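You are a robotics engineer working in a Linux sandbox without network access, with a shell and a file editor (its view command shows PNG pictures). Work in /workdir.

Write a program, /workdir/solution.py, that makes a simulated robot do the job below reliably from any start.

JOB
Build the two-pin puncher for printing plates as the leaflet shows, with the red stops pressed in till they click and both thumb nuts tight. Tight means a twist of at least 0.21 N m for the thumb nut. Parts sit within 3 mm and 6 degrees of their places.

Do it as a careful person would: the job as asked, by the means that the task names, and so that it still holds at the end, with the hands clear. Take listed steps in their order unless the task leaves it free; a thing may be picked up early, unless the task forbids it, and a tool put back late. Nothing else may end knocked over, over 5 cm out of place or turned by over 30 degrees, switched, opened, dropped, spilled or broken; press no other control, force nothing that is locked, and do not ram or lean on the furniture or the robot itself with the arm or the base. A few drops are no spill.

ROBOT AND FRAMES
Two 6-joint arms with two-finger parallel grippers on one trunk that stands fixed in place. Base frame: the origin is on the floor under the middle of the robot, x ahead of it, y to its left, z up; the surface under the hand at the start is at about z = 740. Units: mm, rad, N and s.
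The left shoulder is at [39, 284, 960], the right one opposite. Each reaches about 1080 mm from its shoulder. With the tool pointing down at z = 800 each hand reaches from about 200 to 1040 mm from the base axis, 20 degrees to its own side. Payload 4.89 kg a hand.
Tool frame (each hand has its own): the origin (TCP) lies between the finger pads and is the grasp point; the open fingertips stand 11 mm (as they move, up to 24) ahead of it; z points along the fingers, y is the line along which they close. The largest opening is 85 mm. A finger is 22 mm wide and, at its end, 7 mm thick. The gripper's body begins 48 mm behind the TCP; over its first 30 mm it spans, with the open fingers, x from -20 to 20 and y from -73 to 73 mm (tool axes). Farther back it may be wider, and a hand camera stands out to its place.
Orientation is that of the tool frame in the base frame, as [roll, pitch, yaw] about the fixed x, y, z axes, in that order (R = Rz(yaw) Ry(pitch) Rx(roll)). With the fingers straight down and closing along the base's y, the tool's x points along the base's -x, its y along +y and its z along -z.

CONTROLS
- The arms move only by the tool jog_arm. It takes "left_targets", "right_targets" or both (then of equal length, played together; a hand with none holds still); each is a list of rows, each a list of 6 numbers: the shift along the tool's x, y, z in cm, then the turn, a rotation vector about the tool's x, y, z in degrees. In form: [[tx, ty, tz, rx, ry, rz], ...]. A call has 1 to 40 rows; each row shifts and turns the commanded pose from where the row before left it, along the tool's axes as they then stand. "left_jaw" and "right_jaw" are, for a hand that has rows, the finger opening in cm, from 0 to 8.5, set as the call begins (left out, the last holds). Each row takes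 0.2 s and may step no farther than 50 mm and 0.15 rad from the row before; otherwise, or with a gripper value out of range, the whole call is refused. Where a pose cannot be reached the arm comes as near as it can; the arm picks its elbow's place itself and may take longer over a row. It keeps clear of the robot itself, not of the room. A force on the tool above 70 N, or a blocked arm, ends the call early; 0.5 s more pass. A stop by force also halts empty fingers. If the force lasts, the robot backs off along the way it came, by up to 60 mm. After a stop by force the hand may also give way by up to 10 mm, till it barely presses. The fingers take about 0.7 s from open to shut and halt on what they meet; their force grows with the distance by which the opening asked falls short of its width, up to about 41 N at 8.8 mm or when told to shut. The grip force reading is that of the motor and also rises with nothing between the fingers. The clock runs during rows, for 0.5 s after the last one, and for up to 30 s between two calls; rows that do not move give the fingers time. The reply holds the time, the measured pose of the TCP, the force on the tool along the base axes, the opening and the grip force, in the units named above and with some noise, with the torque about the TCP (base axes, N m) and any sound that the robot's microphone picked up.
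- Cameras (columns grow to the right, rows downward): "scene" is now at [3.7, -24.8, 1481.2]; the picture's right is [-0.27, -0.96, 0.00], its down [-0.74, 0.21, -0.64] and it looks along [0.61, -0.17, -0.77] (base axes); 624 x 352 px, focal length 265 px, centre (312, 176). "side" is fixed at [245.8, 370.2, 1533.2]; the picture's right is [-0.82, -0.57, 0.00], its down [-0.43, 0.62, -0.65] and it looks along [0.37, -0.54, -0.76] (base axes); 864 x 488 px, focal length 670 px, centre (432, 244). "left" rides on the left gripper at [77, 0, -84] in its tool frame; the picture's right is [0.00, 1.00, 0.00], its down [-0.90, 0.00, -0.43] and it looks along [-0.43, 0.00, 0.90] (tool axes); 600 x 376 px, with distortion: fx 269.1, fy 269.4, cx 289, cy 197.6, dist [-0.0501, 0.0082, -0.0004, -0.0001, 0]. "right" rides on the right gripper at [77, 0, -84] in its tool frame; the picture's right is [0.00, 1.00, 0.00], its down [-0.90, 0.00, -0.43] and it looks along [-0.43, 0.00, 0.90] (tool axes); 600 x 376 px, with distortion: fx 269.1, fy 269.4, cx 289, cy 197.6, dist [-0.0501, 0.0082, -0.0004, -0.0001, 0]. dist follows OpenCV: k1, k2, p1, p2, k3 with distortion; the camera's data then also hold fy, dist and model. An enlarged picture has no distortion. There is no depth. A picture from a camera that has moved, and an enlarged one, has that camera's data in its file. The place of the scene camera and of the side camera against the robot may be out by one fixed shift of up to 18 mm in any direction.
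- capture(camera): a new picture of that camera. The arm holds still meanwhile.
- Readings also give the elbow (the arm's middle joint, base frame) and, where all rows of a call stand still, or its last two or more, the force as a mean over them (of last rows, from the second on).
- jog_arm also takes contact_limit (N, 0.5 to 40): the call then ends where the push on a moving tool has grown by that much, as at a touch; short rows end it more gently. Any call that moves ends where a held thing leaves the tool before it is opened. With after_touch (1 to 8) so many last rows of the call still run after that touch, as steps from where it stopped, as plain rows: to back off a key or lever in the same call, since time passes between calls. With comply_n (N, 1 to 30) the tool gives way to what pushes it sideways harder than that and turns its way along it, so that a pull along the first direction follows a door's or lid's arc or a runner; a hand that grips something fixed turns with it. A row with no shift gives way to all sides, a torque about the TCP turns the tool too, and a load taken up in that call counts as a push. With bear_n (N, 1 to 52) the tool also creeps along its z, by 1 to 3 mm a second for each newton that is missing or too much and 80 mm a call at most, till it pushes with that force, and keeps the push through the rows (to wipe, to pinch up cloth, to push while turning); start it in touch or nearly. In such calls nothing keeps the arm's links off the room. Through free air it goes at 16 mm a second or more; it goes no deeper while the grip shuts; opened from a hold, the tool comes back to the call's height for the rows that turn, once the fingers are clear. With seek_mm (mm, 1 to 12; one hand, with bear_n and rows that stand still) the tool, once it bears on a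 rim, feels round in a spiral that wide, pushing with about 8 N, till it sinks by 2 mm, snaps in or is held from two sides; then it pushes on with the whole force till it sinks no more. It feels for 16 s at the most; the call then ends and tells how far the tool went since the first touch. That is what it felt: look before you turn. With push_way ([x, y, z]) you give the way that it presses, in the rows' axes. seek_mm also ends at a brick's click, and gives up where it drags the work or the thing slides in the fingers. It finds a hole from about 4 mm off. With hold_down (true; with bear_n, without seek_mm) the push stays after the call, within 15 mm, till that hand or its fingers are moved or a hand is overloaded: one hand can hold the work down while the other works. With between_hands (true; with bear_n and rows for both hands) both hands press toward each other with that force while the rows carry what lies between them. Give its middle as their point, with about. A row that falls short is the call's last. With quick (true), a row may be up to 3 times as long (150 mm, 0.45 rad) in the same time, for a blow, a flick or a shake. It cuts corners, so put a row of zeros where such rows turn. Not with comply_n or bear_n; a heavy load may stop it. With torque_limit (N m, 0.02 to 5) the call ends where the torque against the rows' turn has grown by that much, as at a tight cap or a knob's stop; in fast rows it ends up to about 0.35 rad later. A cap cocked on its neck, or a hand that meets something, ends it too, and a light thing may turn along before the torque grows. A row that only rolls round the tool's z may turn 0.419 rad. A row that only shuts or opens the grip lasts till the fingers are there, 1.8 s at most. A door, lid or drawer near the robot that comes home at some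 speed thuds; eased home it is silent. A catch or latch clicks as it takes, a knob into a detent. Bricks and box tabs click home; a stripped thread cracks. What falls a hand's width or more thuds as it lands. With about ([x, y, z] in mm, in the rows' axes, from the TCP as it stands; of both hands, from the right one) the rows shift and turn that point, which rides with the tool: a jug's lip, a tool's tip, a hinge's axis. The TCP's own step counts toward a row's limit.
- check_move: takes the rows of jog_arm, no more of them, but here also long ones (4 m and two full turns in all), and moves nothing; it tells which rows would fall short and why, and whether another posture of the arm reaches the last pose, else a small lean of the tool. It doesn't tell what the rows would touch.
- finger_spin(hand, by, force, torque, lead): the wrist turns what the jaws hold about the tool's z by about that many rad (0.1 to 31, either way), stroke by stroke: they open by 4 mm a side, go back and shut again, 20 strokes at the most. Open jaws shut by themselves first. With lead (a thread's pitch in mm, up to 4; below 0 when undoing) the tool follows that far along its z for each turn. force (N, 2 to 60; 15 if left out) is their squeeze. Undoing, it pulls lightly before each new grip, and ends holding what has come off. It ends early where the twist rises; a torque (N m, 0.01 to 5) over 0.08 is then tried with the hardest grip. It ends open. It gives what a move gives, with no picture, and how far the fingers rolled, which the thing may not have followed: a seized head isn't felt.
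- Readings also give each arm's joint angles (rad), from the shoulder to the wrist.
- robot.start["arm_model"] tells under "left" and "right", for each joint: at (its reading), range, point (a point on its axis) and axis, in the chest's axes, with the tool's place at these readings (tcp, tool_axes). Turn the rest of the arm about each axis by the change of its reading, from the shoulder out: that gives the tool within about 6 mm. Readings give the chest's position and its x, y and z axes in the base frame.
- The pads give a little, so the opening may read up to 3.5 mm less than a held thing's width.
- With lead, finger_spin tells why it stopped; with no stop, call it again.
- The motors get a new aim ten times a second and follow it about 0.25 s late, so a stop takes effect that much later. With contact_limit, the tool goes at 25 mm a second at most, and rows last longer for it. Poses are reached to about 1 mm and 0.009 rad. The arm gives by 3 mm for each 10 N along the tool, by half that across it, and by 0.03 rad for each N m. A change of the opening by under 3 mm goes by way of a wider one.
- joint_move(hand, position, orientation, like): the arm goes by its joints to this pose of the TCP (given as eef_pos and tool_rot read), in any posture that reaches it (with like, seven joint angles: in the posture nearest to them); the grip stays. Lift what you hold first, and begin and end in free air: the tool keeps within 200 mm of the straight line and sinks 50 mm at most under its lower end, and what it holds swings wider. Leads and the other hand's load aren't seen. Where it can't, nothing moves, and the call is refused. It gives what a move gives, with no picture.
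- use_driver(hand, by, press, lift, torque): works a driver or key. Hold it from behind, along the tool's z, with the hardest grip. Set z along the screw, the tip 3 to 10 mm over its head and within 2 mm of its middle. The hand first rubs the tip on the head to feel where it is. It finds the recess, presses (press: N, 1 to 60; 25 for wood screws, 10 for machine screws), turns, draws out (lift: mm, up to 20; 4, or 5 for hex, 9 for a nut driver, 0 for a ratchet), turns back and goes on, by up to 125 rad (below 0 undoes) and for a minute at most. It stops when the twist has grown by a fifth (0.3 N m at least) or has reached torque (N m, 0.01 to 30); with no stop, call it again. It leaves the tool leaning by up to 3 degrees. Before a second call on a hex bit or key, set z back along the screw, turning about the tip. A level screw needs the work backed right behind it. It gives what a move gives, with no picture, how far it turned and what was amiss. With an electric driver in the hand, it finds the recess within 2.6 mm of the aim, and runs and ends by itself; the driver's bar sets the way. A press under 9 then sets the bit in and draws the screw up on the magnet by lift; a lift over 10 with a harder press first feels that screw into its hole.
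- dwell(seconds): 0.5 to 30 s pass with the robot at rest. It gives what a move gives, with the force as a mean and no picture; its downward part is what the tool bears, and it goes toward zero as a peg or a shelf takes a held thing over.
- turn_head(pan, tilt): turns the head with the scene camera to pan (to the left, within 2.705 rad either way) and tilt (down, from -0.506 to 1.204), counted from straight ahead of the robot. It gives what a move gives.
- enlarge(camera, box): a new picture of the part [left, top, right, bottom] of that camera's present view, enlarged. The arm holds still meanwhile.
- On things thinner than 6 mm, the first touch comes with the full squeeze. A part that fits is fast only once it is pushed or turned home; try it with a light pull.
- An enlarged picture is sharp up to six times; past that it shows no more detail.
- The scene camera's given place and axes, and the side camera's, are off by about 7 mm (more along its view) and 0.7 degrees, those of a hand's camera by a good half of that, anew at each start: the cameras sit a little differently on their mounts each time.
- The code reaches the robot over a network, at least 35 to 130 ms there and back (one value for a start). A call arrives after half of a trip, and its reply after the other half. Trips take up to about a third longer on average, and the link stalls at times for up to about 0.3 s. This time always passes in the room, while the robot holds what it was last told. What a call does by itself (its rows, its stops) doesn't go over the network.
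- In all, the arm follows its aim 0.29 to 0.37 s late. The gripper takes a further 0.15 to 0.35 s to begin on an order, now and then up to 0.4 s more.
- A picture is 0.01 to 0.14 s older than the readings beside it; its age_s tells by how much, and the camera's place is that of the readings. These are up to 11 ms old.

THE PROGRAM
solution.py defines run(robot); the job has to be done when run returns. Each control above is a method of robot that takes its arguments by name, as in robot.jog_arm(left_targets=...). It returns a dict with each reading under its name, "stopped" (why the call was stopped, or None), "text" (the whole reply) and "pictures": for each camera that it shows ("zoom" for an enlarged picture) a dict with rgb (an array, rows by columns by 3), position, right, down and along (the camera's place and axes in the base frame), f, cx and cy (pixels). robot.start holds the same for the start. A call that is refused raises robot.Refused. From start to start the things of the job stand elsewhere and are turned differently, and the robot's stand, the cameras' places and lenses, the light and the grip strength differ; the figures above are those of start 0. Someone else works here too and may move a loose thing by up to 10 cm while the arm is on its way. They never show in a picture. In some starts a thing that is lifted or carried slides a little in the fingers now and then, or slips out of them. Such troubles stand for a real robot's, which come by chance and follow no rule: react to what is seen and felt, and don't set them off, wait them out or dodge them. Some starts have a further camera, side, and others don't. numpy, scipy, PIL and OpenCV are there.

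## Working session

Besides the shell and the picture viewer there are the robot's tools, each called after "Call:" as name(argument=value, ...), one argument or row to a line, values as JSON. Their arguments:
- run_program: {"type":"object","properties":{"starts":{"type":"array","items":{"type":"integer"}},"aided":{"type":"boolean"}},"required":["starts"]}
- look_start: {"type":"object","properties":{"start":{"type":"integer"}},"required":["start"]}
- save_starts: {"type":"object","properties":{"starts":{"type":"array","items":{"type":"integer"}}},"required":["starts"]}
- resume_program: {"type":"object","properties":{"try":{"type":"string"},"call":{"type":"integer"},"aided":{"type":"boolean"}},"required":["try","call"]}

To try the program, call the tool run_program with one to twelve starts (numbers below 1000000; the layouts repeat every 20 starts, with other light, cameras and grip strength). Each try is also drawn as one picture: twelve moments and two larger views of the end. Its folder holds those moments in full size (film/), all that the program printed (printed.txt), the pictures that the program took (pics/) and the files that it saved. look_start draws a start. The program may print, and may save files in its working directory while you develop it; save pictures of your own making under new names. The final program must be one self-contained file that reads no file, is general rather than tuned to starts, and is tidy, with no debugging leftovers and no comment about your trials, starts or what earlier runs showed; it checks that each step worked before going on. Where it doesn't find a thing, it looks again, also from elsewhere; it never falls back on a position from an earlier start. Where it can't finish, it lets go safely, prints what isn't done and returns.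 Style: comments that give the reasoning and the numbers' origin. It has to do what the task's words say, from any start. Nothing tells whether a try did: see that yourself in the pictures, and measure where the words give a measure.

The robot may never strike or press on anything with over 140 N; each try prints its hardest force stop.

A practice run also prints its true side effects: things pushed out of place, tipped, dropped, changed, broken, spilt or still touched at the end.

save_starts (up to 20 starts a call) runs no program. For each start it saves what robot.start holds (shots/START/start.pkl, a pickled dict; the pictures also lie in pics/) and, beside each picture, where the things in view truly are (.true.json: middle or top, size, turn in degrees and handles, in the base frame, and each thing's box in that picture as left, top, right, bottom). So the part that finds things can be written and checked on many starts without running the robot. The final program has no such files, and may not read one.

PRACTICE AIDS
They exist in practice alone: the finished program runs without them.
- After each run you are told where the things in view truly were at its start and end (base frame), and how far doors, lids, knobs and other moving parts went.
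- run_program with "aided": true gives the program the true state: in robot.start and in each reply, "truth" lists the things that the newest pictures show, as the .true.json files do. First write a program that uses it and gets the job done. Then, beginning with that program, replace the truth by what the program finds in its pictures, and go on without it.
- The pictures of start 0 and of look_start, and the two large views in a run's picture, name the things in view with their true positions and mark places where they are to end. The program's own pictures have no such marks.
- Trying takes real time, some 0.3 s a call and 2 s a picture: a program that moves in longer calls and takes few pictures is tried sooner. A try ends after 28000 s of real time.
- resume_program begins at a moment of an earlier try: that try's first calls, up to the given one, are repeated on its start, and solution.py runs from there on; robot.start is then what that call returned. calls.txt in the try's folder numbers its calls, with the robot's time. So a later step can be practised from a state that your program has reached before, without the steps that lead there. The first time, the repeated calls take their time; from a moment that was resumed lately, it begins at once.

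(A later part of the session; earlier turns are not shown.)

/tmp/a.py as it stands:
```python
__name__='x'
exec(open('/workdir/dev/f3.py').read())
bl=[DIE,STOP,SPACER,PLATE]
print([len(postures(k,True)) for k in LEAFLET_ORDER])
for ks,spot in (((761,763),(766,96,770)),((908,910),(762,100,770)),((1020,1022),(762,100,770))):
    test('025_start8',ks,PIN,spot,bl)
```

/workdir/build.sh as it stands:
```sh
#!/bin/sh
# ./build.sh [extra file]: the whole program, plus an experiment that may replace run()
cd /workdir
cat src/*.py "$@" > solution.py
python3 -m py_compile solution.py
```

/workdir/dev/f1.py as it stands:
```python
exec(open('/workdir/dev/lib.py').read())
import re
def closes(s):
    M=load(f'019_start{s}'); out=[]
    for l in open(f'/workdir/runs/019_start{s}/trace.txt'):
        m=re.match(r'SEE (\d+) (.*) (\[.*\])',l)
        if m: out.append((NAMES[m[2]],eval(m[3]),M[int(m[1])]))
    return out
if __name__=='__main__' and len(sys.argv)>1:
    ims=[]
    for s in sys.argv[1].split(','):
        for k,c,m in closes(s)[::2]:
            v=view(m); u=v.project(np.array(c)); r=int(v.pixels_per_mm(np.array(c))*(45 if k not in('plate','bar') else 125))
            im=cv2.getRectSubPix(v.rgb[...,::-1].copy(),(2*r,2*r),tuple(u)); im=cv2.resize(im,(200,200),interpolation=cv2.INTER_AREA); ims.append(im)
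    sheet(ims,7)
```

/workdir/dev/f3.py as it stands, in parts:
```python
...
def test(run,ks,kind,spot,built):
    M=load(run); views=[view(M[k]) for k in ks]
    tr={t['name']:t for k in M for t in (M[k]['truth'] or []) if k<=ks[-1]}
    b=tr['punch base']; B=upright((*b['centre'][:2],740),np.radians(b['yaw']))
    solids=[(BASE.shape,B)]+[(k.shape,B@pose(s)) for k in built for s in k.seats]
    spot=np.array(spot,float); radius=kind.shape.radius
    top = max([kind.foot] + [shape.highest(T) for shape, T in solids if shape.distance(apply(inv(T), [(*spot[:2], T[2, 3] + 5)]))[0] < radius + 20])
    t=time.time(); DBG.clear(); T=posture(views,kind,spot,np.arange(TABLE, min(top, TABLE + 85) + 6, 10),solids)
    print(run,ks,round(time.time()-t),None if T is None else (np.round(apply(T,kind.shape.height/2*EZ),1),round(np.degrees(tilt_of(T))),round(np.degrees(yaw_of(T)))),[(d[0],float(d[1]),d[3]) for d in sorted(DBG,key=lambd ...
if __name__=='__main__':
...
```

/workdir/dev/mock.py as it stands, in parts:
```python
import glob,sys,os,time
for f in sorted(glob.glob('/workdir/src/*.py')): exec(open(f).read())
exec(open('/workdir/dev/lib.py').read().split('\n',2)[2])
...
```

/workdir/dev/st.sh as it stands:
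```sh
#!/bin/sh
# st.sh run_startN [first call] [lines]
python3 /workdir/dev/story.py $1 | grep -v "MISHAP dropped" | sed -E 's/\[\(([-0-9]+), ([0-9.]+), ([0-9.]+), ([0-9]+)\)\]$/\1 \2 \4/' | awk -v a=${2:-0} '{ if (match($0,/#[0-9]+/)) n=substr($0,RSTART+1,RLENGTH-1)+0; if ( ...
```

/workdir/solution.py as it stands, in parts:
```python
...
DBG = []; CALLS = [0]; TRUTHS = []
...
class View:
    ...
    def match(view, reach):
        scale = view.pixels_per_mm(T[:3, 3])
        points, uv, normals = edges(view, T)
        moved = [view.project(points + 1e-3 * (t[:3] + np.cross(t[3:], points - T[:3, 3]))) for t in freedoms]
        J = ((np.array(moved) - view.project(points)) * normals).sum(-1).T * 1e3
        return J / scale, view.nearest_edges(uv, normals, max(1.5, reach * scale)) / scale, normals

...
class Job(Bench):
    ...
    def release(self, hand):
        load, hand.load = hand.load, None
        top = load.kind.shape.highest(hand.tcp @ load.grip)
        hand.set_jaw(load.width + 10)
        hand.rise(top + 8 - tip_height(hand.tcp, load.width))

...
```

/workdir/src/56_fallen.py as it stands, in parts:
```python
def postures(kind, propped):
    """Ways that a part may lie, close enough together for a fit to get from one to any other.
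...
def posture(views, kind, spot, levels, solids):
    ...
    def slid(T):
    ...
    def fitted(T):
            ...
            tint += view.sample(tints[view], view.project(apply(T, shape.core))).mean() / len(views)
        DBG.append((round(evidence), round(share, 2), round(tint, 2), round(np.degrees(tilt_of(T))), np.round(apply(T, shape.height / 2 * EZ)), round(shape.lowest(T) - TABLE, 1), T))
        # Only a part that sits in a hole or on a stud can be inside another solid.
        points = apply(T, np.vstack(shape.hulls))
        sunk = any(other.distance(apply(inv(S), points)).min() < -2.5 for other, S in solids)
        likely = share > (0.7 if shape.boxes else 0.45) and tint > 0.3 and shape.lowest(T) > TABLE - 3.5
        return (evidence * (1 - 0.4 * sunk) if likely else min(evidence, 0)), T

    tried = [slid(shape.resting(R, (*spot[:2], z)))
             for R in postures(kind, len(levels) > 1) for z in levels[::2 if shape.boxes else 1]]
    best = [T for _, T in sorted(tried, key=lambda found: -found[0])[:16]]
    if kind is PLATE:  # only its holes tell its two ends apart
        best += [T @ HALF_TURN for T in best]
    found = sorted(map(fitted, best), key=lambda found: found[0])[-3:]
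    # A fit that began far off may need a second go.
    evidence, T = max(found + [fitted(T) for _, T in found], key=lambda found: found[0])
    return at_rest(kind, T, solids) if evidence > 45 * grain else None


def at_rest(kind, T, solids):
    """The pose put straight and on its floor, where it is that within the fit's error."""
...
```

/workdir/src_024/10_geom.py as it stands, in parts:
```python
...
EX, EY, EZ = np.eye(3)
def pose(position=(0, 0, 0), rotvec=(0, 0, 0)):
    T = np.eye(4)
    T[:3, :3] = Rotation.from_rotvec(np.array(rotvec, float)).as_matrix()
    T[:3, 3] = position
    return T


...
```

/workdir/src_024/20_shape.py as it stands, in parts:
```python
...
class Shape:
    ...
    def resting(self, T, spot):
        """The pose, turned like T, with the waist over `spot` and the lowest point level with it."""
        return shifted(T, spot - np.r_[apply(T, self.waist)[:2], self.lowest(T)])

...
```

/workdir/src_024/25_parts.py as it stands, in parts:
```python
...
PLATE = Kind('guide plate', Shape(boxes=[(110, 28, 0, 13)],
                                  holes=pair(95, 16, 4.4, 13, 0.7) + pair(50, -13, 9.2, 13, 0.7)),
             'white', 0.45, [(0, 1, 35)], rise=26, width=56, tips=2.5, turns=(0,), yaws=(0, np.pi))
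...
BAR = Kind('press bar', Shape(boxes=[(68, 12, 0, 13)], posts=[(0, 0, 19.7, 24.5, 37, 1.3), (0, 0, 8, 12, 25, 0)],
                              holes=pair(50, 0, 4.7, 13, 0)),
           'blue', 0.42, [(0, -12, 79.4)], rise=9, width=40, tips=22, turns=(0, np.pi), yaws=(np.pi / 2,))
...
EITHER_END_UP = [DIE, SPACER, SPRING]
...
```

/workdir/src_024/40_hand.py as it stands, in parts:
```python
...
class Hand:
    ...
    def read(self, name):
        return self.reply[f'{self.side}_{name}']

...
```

```bash
cd /workdir && sed -i "s/(tr\[kind.name\]\['centre'\],tr\[kind.name\]\['yaw'\]))/tr.get(kind.name,{}).get('centre'))/" dev/f3.py && python3 /tmp/a.py; tail -8 dev/f2.py; time python3 dev/f2.py 0,2,3,9 2>&1 | tail -30 | cut -c1-120; ls runs | grep 019
```

```text
[42, 60, 42, 252, 60, 42, 212, 612]
025_start8 (761, 763) 35 (array([773.6,  96.2, 761.6]), 41, -132) [(276, 0.89, 41), (122, 0.71, 37), (2, 0.62, 153), (0, 0.0, 154), (0, 0.0, 154), (-5, 0.61, 153), (-19, 0.5, 152), (-43, 0.41, 147)] None
025_start8 (908, 910) 43 (array([773.5,  96.7, 762.3]), 38, -120) [(120, 0.76, 38), (15, 0.6, 34), (-9, 0.57, 46), (-16, 0.49, 150), (-19, 0.46, 155), (-20, 0.54, 46), (-25, 0.51, 155), (-44, 0.41, 152)] None
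025_start8 (1020, 1022) 40 None [(9, 0.59, 147), (7, 0.5, 152), (0, 0.53, 152), (-2, 0.57, 147), (-3, 0.55, 24), (-24, 0.55, 24), (-35, 0.5, 28), (-40, 0.51, 17)] None
    return txt+f"{'BAD' if bad else 'ok'} e{e:.1f} dt{dt:.0f} ev{D[0][0]}/{other[:1]} sh{D[0][1]} ti{D[0][2]:.2f}", pic(V,kind,T,c) if bad else None
cv2.setNumThreads(1)
A=[c for s in (0,2,3,9,10,16) for c in cases(s) if len(sys.argv)<2 or sys.argv[1]=='all' or NAMES[c[1]['name']] in sys.argv[1]]
if os.environ.get('ONLY'): A=[a for a in A if f"{a[0]}{NAMES[a[1]['name']]}{a[1]['tilt']}" in os.environ['ONLY'].split()]
with Pool(2) as p: R=p.map(one,A,1)
print(re.sub(r'np\.float\d+\(([^)]*)\)',r'\1',' | '.join(r[0] for r in R)))
ims=[r[1] for r in R if r[1] is not None]
if ims: sheet(ims,3)

019_start0
019_start10
019_start16
019_start2
019_start3
019_start9
real	0m0.804s
user	0m0.891s
sys	0m0.132s
```

```bash
cd /workdir && python3 - <<'E'
def sub(p,a,b):
    s=open(p).read(); assert s.count(a)==1,(p,a,s.count(a)); open(p,'w').write(s.replace(a,b))
p='src/56_fallen.py'
s=open(p).read()
a=s.index("    tried = [slid("); b=s.index("    return at_rest(")
s=s[:a]+'''    def best(found, count):
        return sorted(found, key=lambda entry: -entry[0])[:count]

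    def turned(T, turn):
        return T @ pose(shape.waist, turn) @ pose(-shape.waist)

    tried = [entry for R in postures(kind, len(levels) > 1)
             for entry in best((slid(shape.resting(R, (*spot[:2], z))) for z in levels[::2 if shape.boxes else 1]), 2)]
    # Only small features tell the two ends apart, and a fit may stick a few degrees off.
    ends = [0 * EZ] if kind in (*EITHER_END_UP, BAR) else [0 * EZ, np.pi * (EZ if kind is PLATE else EX)]
    found = best((fitted(turned(T, turn)) for _, T in best(tried, 16) for turn in ends), 3)
    nudges = 0.12 / grain * np.array([0 * EX, EX, -EX, EY, -EY])
    evidence, T = best(found + [fitted(turned(T, turn)) for _, T in found for turn in nudges], 1)[0]
'''+s[b:]
open(p,'w').write(s)
E
python3 /tmp/a.py; time python3 dev/f2.py all 2>&1 | tr '|' '\n' | awk '/ ok /{n++; next} {print} END{print n" ok"}' | cut -c1-120; python3 dev/f3.py | cut -c1-110
```

```text
[42, 60, 42, 252, 60, 42, 212, 612]
025_start8 (761, 763) 43 (array([773.6,  96.3, 761.6]), 41, -127) [(280, 0.9, 41), (276, 0.89, 41), (242, 0.86, 43), (122, 0.71, 37), (101, 0.72, 36), (88, 0.7, 38), (38, 0.61, 138), (29, 0.59, 148)] None
025_start8 (908, 910) 42 (array([774.5,  96.6, 760.8]), 44, -167) [(184, 0.8, 44), (175, 0.79, 38), (120, 0.76, 38), (45, 0.64, 139), (45, 0.63, 139), (43, 0.64, 134), (41, 0.59, 147), (41, 0.64, 134)] None
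025_start8 (1020, 1022) 42 None [(39, 0.57, 139), (16, 0.57, 153), (11, 0.54, 148), (9, 0.54, 152), (9, 0.59, 147), (8, 0.53, 152), (7, 0.5, 152), (0, 0.53, 152)] None
 3 pin 81@14 28s NONE (0, 0.0, 1.0, 75) 
 10 spring 1@0 12s NONE (-5, 0.56, 0.51, 19) 
 10 spacer 180@0 6s NONE (-60, 0.44, 0.78, 83) 
 10 nut 180@0 15s NONE (15, 0.67, 0.0, 108) 
 16 pin 90@-3 19s NONE (-101, 0.38, 0.85, 148) 
50 ok
Still running in the background as job /tmp/bash_jobs.1000/23bc4d4e1201 (pid 31367).
real	7m22.968s
user	14m32.210s
sys	0m0.763s
```

```bash
cd /workdir && sleep 100; cat /tmp/bash_jobs.1000/23bc4d4e1201/stdout | tail -11 | cut -c1-100; cat > release.py <<'E'
# python3 release.py: solution.py without the debug lines
import glob,re,py_compile
s=''.join(open(f).read() for f in sorted(glob.glob('/workdir/src/*.py')) if 'debug' not in f)
s='\n'.join(l for l in s.split('\n') if not re.match(r'\s*(note\(|trace\(|trace_view\(|DBG\.)',l))
s=re.sub(r'\n+(?=\n# ---)','\n\n',s)
s=re.sub(r'(?<=[^\n])\n\n(?=(def |class |@))','\n\n\n',s)
s=re.sub(r'\n{4,}','\n\n\n',s).rstrip()+'\n'
open('/workdir/solution.py','w').write(s); py_compile.compile('/workdir/solution.py',doraise=True)
print(len(s.split('\n')),'lines; longest',max(map(len,s.split('\n'))),'; leftovers',re.findall(r'\b(?:note|trace|DBG|TRUTHS|pickle)\b',s))
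E
python3 release.py; python3 -m pyflakes solution.py 2>&1 | head
./build.sh dev/m10.py
```

```text
[42, 60, 42, 252, 60, 42, 212, 612]
025_start8 (761, 763) 43 (array([773.6,  96.3, 761.6]), 41, -127) [(280, 0.9, 41), (276, 0.89, 41), 
025_start8 (908, 910) 42 (array([774.5,  96.6, 760.8]), 44, -167) [(184, 0.8, 44), (175, 0.79, 38), 
025_start8 (1020, 1022) 42 None [(39, 0.57, 139), (16, 0.57, 153), (11, 0.54, 148), (9, 0.54, 152), 
 3 pin 81@14 28s NONE (0, 0.0, 1.0, 75) 
 10 spring 1@0 12s NONE (-5, 0.56, 0.51, 19) 
 10 spacer 180@0 6s NONE (-60, 0.44, 0.78, 83) 
 10 nut 180@0 15s NONE (15, 0.67, 0.0, 108) 
 16 pin 90@-3 19s NONE (-101, 0.38, 0.85, 148) 
50 ok
1876 lines; longest 121 ; leftovers []
python3.13: No module named pyflakes
```

```bash
cd /workdir; ls; tail -5 /tmp/bash_jobs.1000/23bc4d4e1201/stdout; wc -l src/*; cat dev/m10.py
```

```text
__pycache__
build.sh
dev
ov.py
pics
release.py
runs
shots
solution.py
src
src_018
src_020
src_024
start0
 10 spring 1@0 12s NONE (-5, 0.56, 0.51, 19) 
 10 spacer 180@0 6s NONE (-60, 0.44, 0.78, 83) 
 10 nut 180@0 15s NONE (15, 0.67, 0.0, 108) 
 16 pin 90@-3 19s NONE (-101, 0.38, 0.85, 148) 
50 ok
   89 src/10_geom.py
   19 src/15_debug.py
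  121 src/20_shape.py
   63 src/25_parts.py
  235 src/30_view.py
  235 src/40_hand.py
   45 src/50_calib.py
   59 src/55_find.py
  140 src/56_fallen.py
  109 src/57_room.py
   43 src/58_load.py
  322 src/60_bench.py
   98 src/65_holds.py
  323 src/70_job.py
 1901 total


# ---- artificial slips (dev only)
import os
class Dropper(Job):
    P = 0.5
    def __init__(self, robot):
        super().__init__(robot)
        self.rng = np.random.default_rng(int(os.getcwd().split('start')[-1]) + 77)
        self.drops = {i for i in range(14) if self.rng.random() < self.P}
        self.shift = int(np.random.default_rng(int(os.getcwd().split('start')[-1])).integers(0, 30))
        note('DROPS', self.drops, self.shift)
    def lower(self, hand, target, rise, force=4):
        if len(self.built) == self.shift and rise:
            self.shift = -1; a = np.random.uniform(0, 6.28); d = np.random.uniform(30, 95)
            B = self.base; self.base = twisted(B, np.r_[d * np.cos(a), d * np.sin(a), 0, 0, 0, np.random.uniform(-.3, .3)])
            target[:] = self.base @ inv(B) @ target
            note('DROP', 'base shift', round(d), round(np.degrees(a)))
        elif len(self.built) in self.drops and rise:
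            self.drops.discard(len(self.built))
            go, got, load = hand.go, [], hand.load
            hand.go = lambda *g, **k: got.extend(g)
            try: self.travel(hand, shifted(target @ inv(load.grip), (rise + 12) * EZ))
            finally: hand.go = go
            path = hand.way(got, 25); i = max(1, int(len(path) * self.rng.uniform(0.25, 1.0)) - 2)
            hand.follow(path[:i]); hand.load = None
            hand.follow(path[i:i + 3], jaw=load.width + 12)
            note('DROP', load.kind.name, np.round(apply(inv(self.base), (hand.tcp @ load.grip)[:3, 3])))
            raise Trouble(f'dropped {load.kind.name}')
        return super().lower(hand, target, rise, force)
def run(robot):
    job = Dropper(robot)
    job.work()
    job.finish()
```

```bash
cd /workdir; cat src/10_geom.py src/15_debug.py src/20_shape.py src/25_parts.py
```

```text
import itertools
from dataclasses import dataclass
from functools import cached_property, lru_cache, partial
from typing import NamedTuple

import cv2
import numpy as np
from scipy.ndimage import maximum_filter1d
from scipy.spatial.transform import Rotation

# ------------------------------------------------------------------ poses
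# A pose is a 4x4 matrix; lengths are in mm, angles in rad.

EX, EY, EZ = np.eye(3)


def pose(position=(0, 0, 0), rotvec=(0, 0, 0)):
    T = np.eye(4)
    T[:3, :3] = Rotation.from_rotvec(np.array(rotvec, float)).as_matrix()
    T[:3, 3] = position
    return T


def upright(position, yaw=0.0):
    return pose(position, (0, 0, yaw))


HALF_TURN = upright((0, 0, 0), np.pi)


def inv(T):
    return np.linalg.inv(T)


def apply(T, points):
    return np.asarray(points, float) @ T[:3, :3].T + T[:3, 3]


def shifted(T, by):
    return pose(by) @ T


def twisted(T, twist):
    """T after a shift and a turn about its own origin, both in outer axes."""
    out = pose(rotvec=twist[3:]) @ T
    out[:3, 3] = T[:3, 3] + twist[:3]
    return out


def turn_between(A, B):
    """The rotation vector, in outer axes, that takes A's axes to B's."""
    return Rotation.from_matrix(B[:3, :3] @ A[:3, :3].T).as_rotvec()


def yaw_of(T):
    return np.arctan2(T[1, 0], T[0, 0])


def wrap(angle):
    return (angle + np.pi) % (2 * np.pi) - np.pi


def norm(v):
    return np.sqrt(np.einsum('...i,...i', v, v))


def unit(v):
    return v / np.maximum(norm(v), 1e-9)[..., None]


def grid(*axes):
    return np.array(list(itertools.product(*axes)), float)


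def tilt_of(T):
    return np.arccos(np.clip(T[2, 2], -1, 1))


def flat_distance(A, B):
    return norm(A[:2, 3] - B[:2, 3])


def hand_down(position, yaw=0.0, lean=0.0):
    """Tool pose with the fingers down and the camera looking along `yaw`.

    A positive lean swings the fingertips forward, the way the camera looks.
    """
    return upright(position, yaw) @ pose(rotvec=(0, np.pi - lean, 0))


# DEBUG-BEGIN
import pickle
np.set_printoptions(precision=2, suppress=True, linewidth=200)
DBG = []; CALLS = [0]; TRUTHS = []
def note(*words):
    with open('trace.txt', 'a') as f: print(*words, file=f)
def trace(hand, control, args):
    CALLS[0] += 1
    r = hand.reply
    a = ' '.join(f'{len(v)}r' if 'targets' in k else f'{k.split("_")[-1]}={v:.3g}' for k, v in args.items() if k not in ('push_way', 'hand'))
    tail = r['text'].split('head pan, tilt')[-1].split('\n')[1:]
    note(f"  #{CALLS[0]} t{r['t']:.0f} {hand.side[0]} {control[:3]} {a} -> {np.array(hand.read('eef_pos'))} e{np.round(hand.tcp[:3,3]-hand.aim[:3,3],1)} w{hand.opening} g{hand.read('finger_force'):.0f} F{np.round(hand.read('contact_force'))}", ' | '.join(t[:130].replace("the force on the tool changed by as much as was asked; the commanded pose now lies on the row's line", 'TOUCH') for t in tail))
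def trace_view(hand, reply):
    pic = reply['pictures']['zoom']; TRUTHS.append(reply.get('truth') or [])
    CALLS[0] += 1
    pickle.dump(dict(pic={k: v for k, v in pic.items() if k != 'rgb'}, tcp=hand.tcp, mount=hand.mount, side=hand.side, green=hand.green, opening=hand.opening, truth=reply.get('truth')), open(f'v{CALLS[0]:03d}.pkl', 'wb'))
    note(f'  #{CALLS[0]} pic')
# DEBUG-END

# ----------------------------------------------------------------- shapes

def circle(x, y, z, r):
    a = np.linspace(0, 2 * np.pi, int(np.clip(6 * r, 20, 64)), endpoint=False)
    ring = np.c_[np.cos(a), np.sin(a), 0 * a]
    return r * ring + (x, y, z), np.cross(EZ, ring)


def line(a, b):
    a, b = np.array(a, float), np.array(b, float)
    n = int(np.clip(norm(b - a) / 1.2, 3, 60))
    t = (np.arange(n)[:, None] + 0.5) / n
    return a + t * (b - a), np.tile(unit(b - a), (n, 1))


class Shape:
    """A part as boxes, posts and holes, with its origin at its foot.

    box: (half x, half y, bottom, top)
    post: (x, y, radius, bottom, top, chamfer)
    hole: (x, y, radius, height of its mouth, chamfer)
    The first post, or else the box, is what the fingers hold.
    """

    def __init__(self, boxes=(), posts=(), holes=()):
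        self.boxes, self.posts, self.holes = boxes, posts, holes
        self.height = max([b[3] for b in boxes] + [p[4] for p in posts])
        self.radius = max([np.hypot(*b[:2]) for b in boxes] + [p[2] for p in posts])
        self.waist = EZ * np.mean(posts[0][3:5] if posts else boxes[0][2:])
        # `face` is the height of the widest top face; `core` are points well inside the part.
        if boxes:
            hx, hy, bottom, self.face = boxes[0]
            self.core = grid(hx * np.linspace(-0.9, 0.9, 8), (-hy / 2, hy / 2), [(bottom + self.face) / 2])
        else:
            hx = hy = self.radius
            self.face = max(p[4] for p in posts if p[2] == self.radius)
            self.core = circle(*self.waist, 0.65 * self.radius)[0][::2]
        self.corners = grid((-hx, hx), (-hy, hy), (0, self.height))
        self.hulls = [grid((-a, a), (-b, b), ends) for a, b, *ends in boxes]
        self.hulls += [np.vstack([circle(x, y, z, r)[0] for z in ends]) for x, y, r, *ends, _ in posts]

    def lowest(self, T):
        return apply(T, np.vstack(self.hulls))[:, 2].min()

    def highest(self, T):
        return apply(T, np.vstack(self.hulls))[:, 2].max()

    def flipped(self, T):
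        return T @ pose(self.height * EZ, np.pi * EX)

    def resting(self, T, spot):
        """The pose, turned like T, with the waist over `spot` and the lowest point level with it."""
        return shifted(T, spot - np.r_[apply(T, self.waist)[:2], self.lowest(T)])

    def outline(self, eye):
        """Points on the edges as seen from `eye`, and their directions.

        The third result says where to test whether each point is hidden: a
        hole's inner edge lies inside the solid, so its mouth stands for it.
        """
        edges, lift = [], []
        for hx, hy, z0, z1 in self.boxes:
            corners = [(hx, hy), (-hx, hy), (-hx, -hy), (hx, -hy)]
            for a, b in zip(corners, corners[1:] + corners[:1]):
                edges += [line((*a, z), (*b, z)) for z in (z0, z1)]
        for x, y, r, z0, z1, c in self.posts:
            edges += [circle(x, y, z0 + c, r), circle(x, y, z1 - c, r)]
            if c:
                edges += [circle(x, y, z1, r - c)]
            away = np.hypot(eye[0] - x, eye[1] - y)
            if away > 2 * r:
                for side in (1, -1):
                    a = np.arctan2(eye[1] - y, eye[0] - x) + side * np.arccos(r / away)
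                    at = (x + r * np.cos(a), y + r * np.sin(a))
                    edges.append(line((*at, z0 + c), (*at, z1 - c)))
        lift += [0] * len(edges)
        for x, y, r, z, c in self.holes:
            mouth, inward = (z, -c) if eye[2] > 0 else (0, c)
            edges.append(circle(x, y, mouth, r + c))
            lift.append(0)
            if c:
                edges.append(circle(x, y, mouth + inward, r))
                lift.append(-inward)
        points, ways = (np.vstack(e) for e in zip(*edges))
        lift = np.repeat(lift, [len(e[0]) for e in edges])
        return points, ways, points + lift[:, None] * EZ

    def hides(self, points, eye, grown=-0.15):
        """Whether the solid, grown by so much, stands between eye and points."""
        ray = eye - points
        ray[abs(ray) < 1e-9] = 1e-9

        def slab(axis, low, high):
            t = (np.array([[low - grown], [high + grown]]) - points[:, axis]) / ray[:, axis]
            return t.min(0), t.max(0)

        def tube(x, y, r):
            p, d = points[:, :2] - (x, y), ray[:, :2]
            a, b, c = (d * d).sum(1), (p * d).sum(1), (p * p).sum(1) - (r + grown) ** 2
            root = np.sqrt(np.maximum(b * b - a * c, 0))
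            return (-b - root) / a, (-b + root) / a

        solids = [[slab(0, -hx, hx), slab(1, -hy, hy), slab(2, z0, z1)]
                  for hx, hy, z0, z1 in self.boxes]
        for x, y, r, z0, z1, c in self.posts:
            solids += [[tube(x, y, r), slab(2, z0 + c, z1 - c)],
                       [tube(x, y, r - c), slab(2, z0, z1)]]
        hidden = np.zeros(len(points), bool)
        for spans in solids:
            enter, leave = np.max([s[0] for s in spans], 0), np.min([s[1] for s in spans], 0)
            hidden |= np.maximum(enter, 0) < np.minimum(leave, 1)
        return hidden

    def distance(self, points):
        """How far points lie from the solid; below 0 inside it."""
        x, y, z = np.transpose(points)
        gaps = [(abs(x) - hx, abs(y) - hy, np.maximum(z0 - z, z - z1)) for hx, hy, z0, z1 in self.boxes]
        gaps += [(np.hypot(x - px, y - py) - r, np.maximum(z0 - z, z - z1)) for px, py, r, z0, z1, _ in self.posts]
        return np.min([norm(np.maximum(g, 0).T) + np.minimum(np.max(g, 0), 0) for g in gaps], 0)


# -------------------------------------------------------------- the parts
# All sizes were measured in close pictures of the kit, the seats by touch.

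TABLE = 740.0
AREA = np.array([(150, -800), (1100, 800)])  # corners of the table's part that the arms reach


def pair(x, y, *rest):
    return [(x, y, *rest), (-x, y, *rest)]


class Kind(NamedTuple):
    name: str
    shape: Shape
    colour: str            # of its widest face, as colour_masks names it
    least: float           # score in `sweep`, midway between the part's and its look-alikes'
    seats: list = []       # where its foot belongs, in the base's frame
    rise: float = 0.0      # how far over the seat it meets its hole or stud
    width: float = 0.0     # where it is gripped
    tips: float = 0.0      # height of the fingertips over its foot
    turns: tuple = tuple(np.radians(range(0, 360, 15)))  # those that leave it the same
    yaws: tuple = (0,)     # of the hand on it
    proud: float = 0.0     # how far over the seat it rests till it is fastened
    ground: str = 'table'  # the colour round it at the start
    foot: float = TABLE    # the height that it stands on at the start


BASE = Kind('base', Shape(boxes=[(125, 50, 0, 20)], posts=pair(95, 17, 4, 18, 61, 1.1),
                          holes=pair(50, -12, 10.4, 20, 0.8) + pair(22, 14, 3.3, 20, 0.8)),
            'blue', 0.33)
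DIE = Kind('die', Shape(posts=[(0, 0, 10, 0, 21.2, 0.75)], holes=[(0, 0, 3.3, 21.2, 0.75)]),
           'black', 0.4, pair(50, -12, 10), rise=10, width=20, tips=12.7)
STOP = Kind('red stop', Shape(posts=[(0, 0, 6.9, 7.5, 20.5, 0.2), (0, 0, 3, 0, 8.5, 0)]),
            'red', 0.4, pair(22, 14, 12.5), rise=7.5, width=14, tips=10.5, proud=1,
            ground='wood', foot=TABLE + 30.5)
SPACER = Kind('spacer', Shape(posts=[(0, 0, 10.5, 0, 15, 0.6)], holes=[(0, 0, 4.4, 15, 0.65)]),
              'white', 0.33, pair(95, 17, 20), rise=41, width=21, tips=3)
PLATE = Kind('guide plate', Shape(boxes=[(110, 28, 0, 13)],
                                  holes=pair(95, 16, 4.4, 13, 0.7) + pair(50, -13, 9.2, 13, 0.7)),
             'white', 0.45, [(0, 1, 35)], rise=26, width=56, tips=2.5, turns=(0,), yaws=(0, np.pi))
NUT = Kind('thumb nut', Shape(posts=[(0, 0, 14, 5, 14, 0.6), (0, 0, 8, 0, 6, 0)], holes=[(0, 0, 4.4, 14, 0.6)]),
           'brass', 0.3, pair(95, 17, 48), rise=13, width=28, tips=4, proud=7.3)
SPRING = Kind('spring', Shape(posts=[(0, 0, 8.1, 1.4, 22.3, 0), (0, 0, 8.8, 22.3, 23.7, 0), (0, 0, 8.8, 0, 1.4, 0)],
                              holes=[(0, 0, 4.2, 23.7, 0)]),
              'yellow', 0.22, pair(50, -12, 43), rise=5, width=17.6, tips=7)
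PIN = Kind('pin', Shape(posts=[(0, 0, 8, 30.3, 43, 0.5), (0, 0, 3.15, 0, 31.5, 0.7), (0, 0, 4, 41.8, 51.8, 0.9)]),
           'grey', 0.48, pair(50, -12, 36.4), rise=30.3, width=16, tips=32)
BAR = Kind('press bar', Shape(boxes=[(68, 12, 0, 13)], posts=[(0, 0, 19.7, 24.5, 37, 1.3), (0, 0, 8, 12, 25, 0)],
                              holes=pair(50, 0, 4.7, 13, 0)),
           'blue', 0.42, [(0, -12, 79.4)], rise=9, width=40, tips=22, turns=(0, np.pi), yaws=(np.pi / 2,))
# The wooden block in which the stops stand at first, with holes 40 mm apart.
BLOCK = Shape(boxes=[(80, 20, 0, 38)], holes=pair(20, 0, 3.3, 38, 0) + pair(60, 0, 3.3, 38, 0))
PITCH = 1.25  # of the studs' thread

LEAFLET_ORDER = [DIE, STOP, SPACER, PLATE, NUT, SPRING, PIN, BAR]
# The surest first: a spring could pass for a nut and a die for a pin, not the other way round.
SEARCH_ORDER = [PLATE, BAR, STOP, DIE, SPRING, SPACER, NUT, PIN]
EITHER_END_UP = [DIE, SPACER, SPRING]


def body_of(kind):
    return [(kind.shape, np.eye(4))]
```

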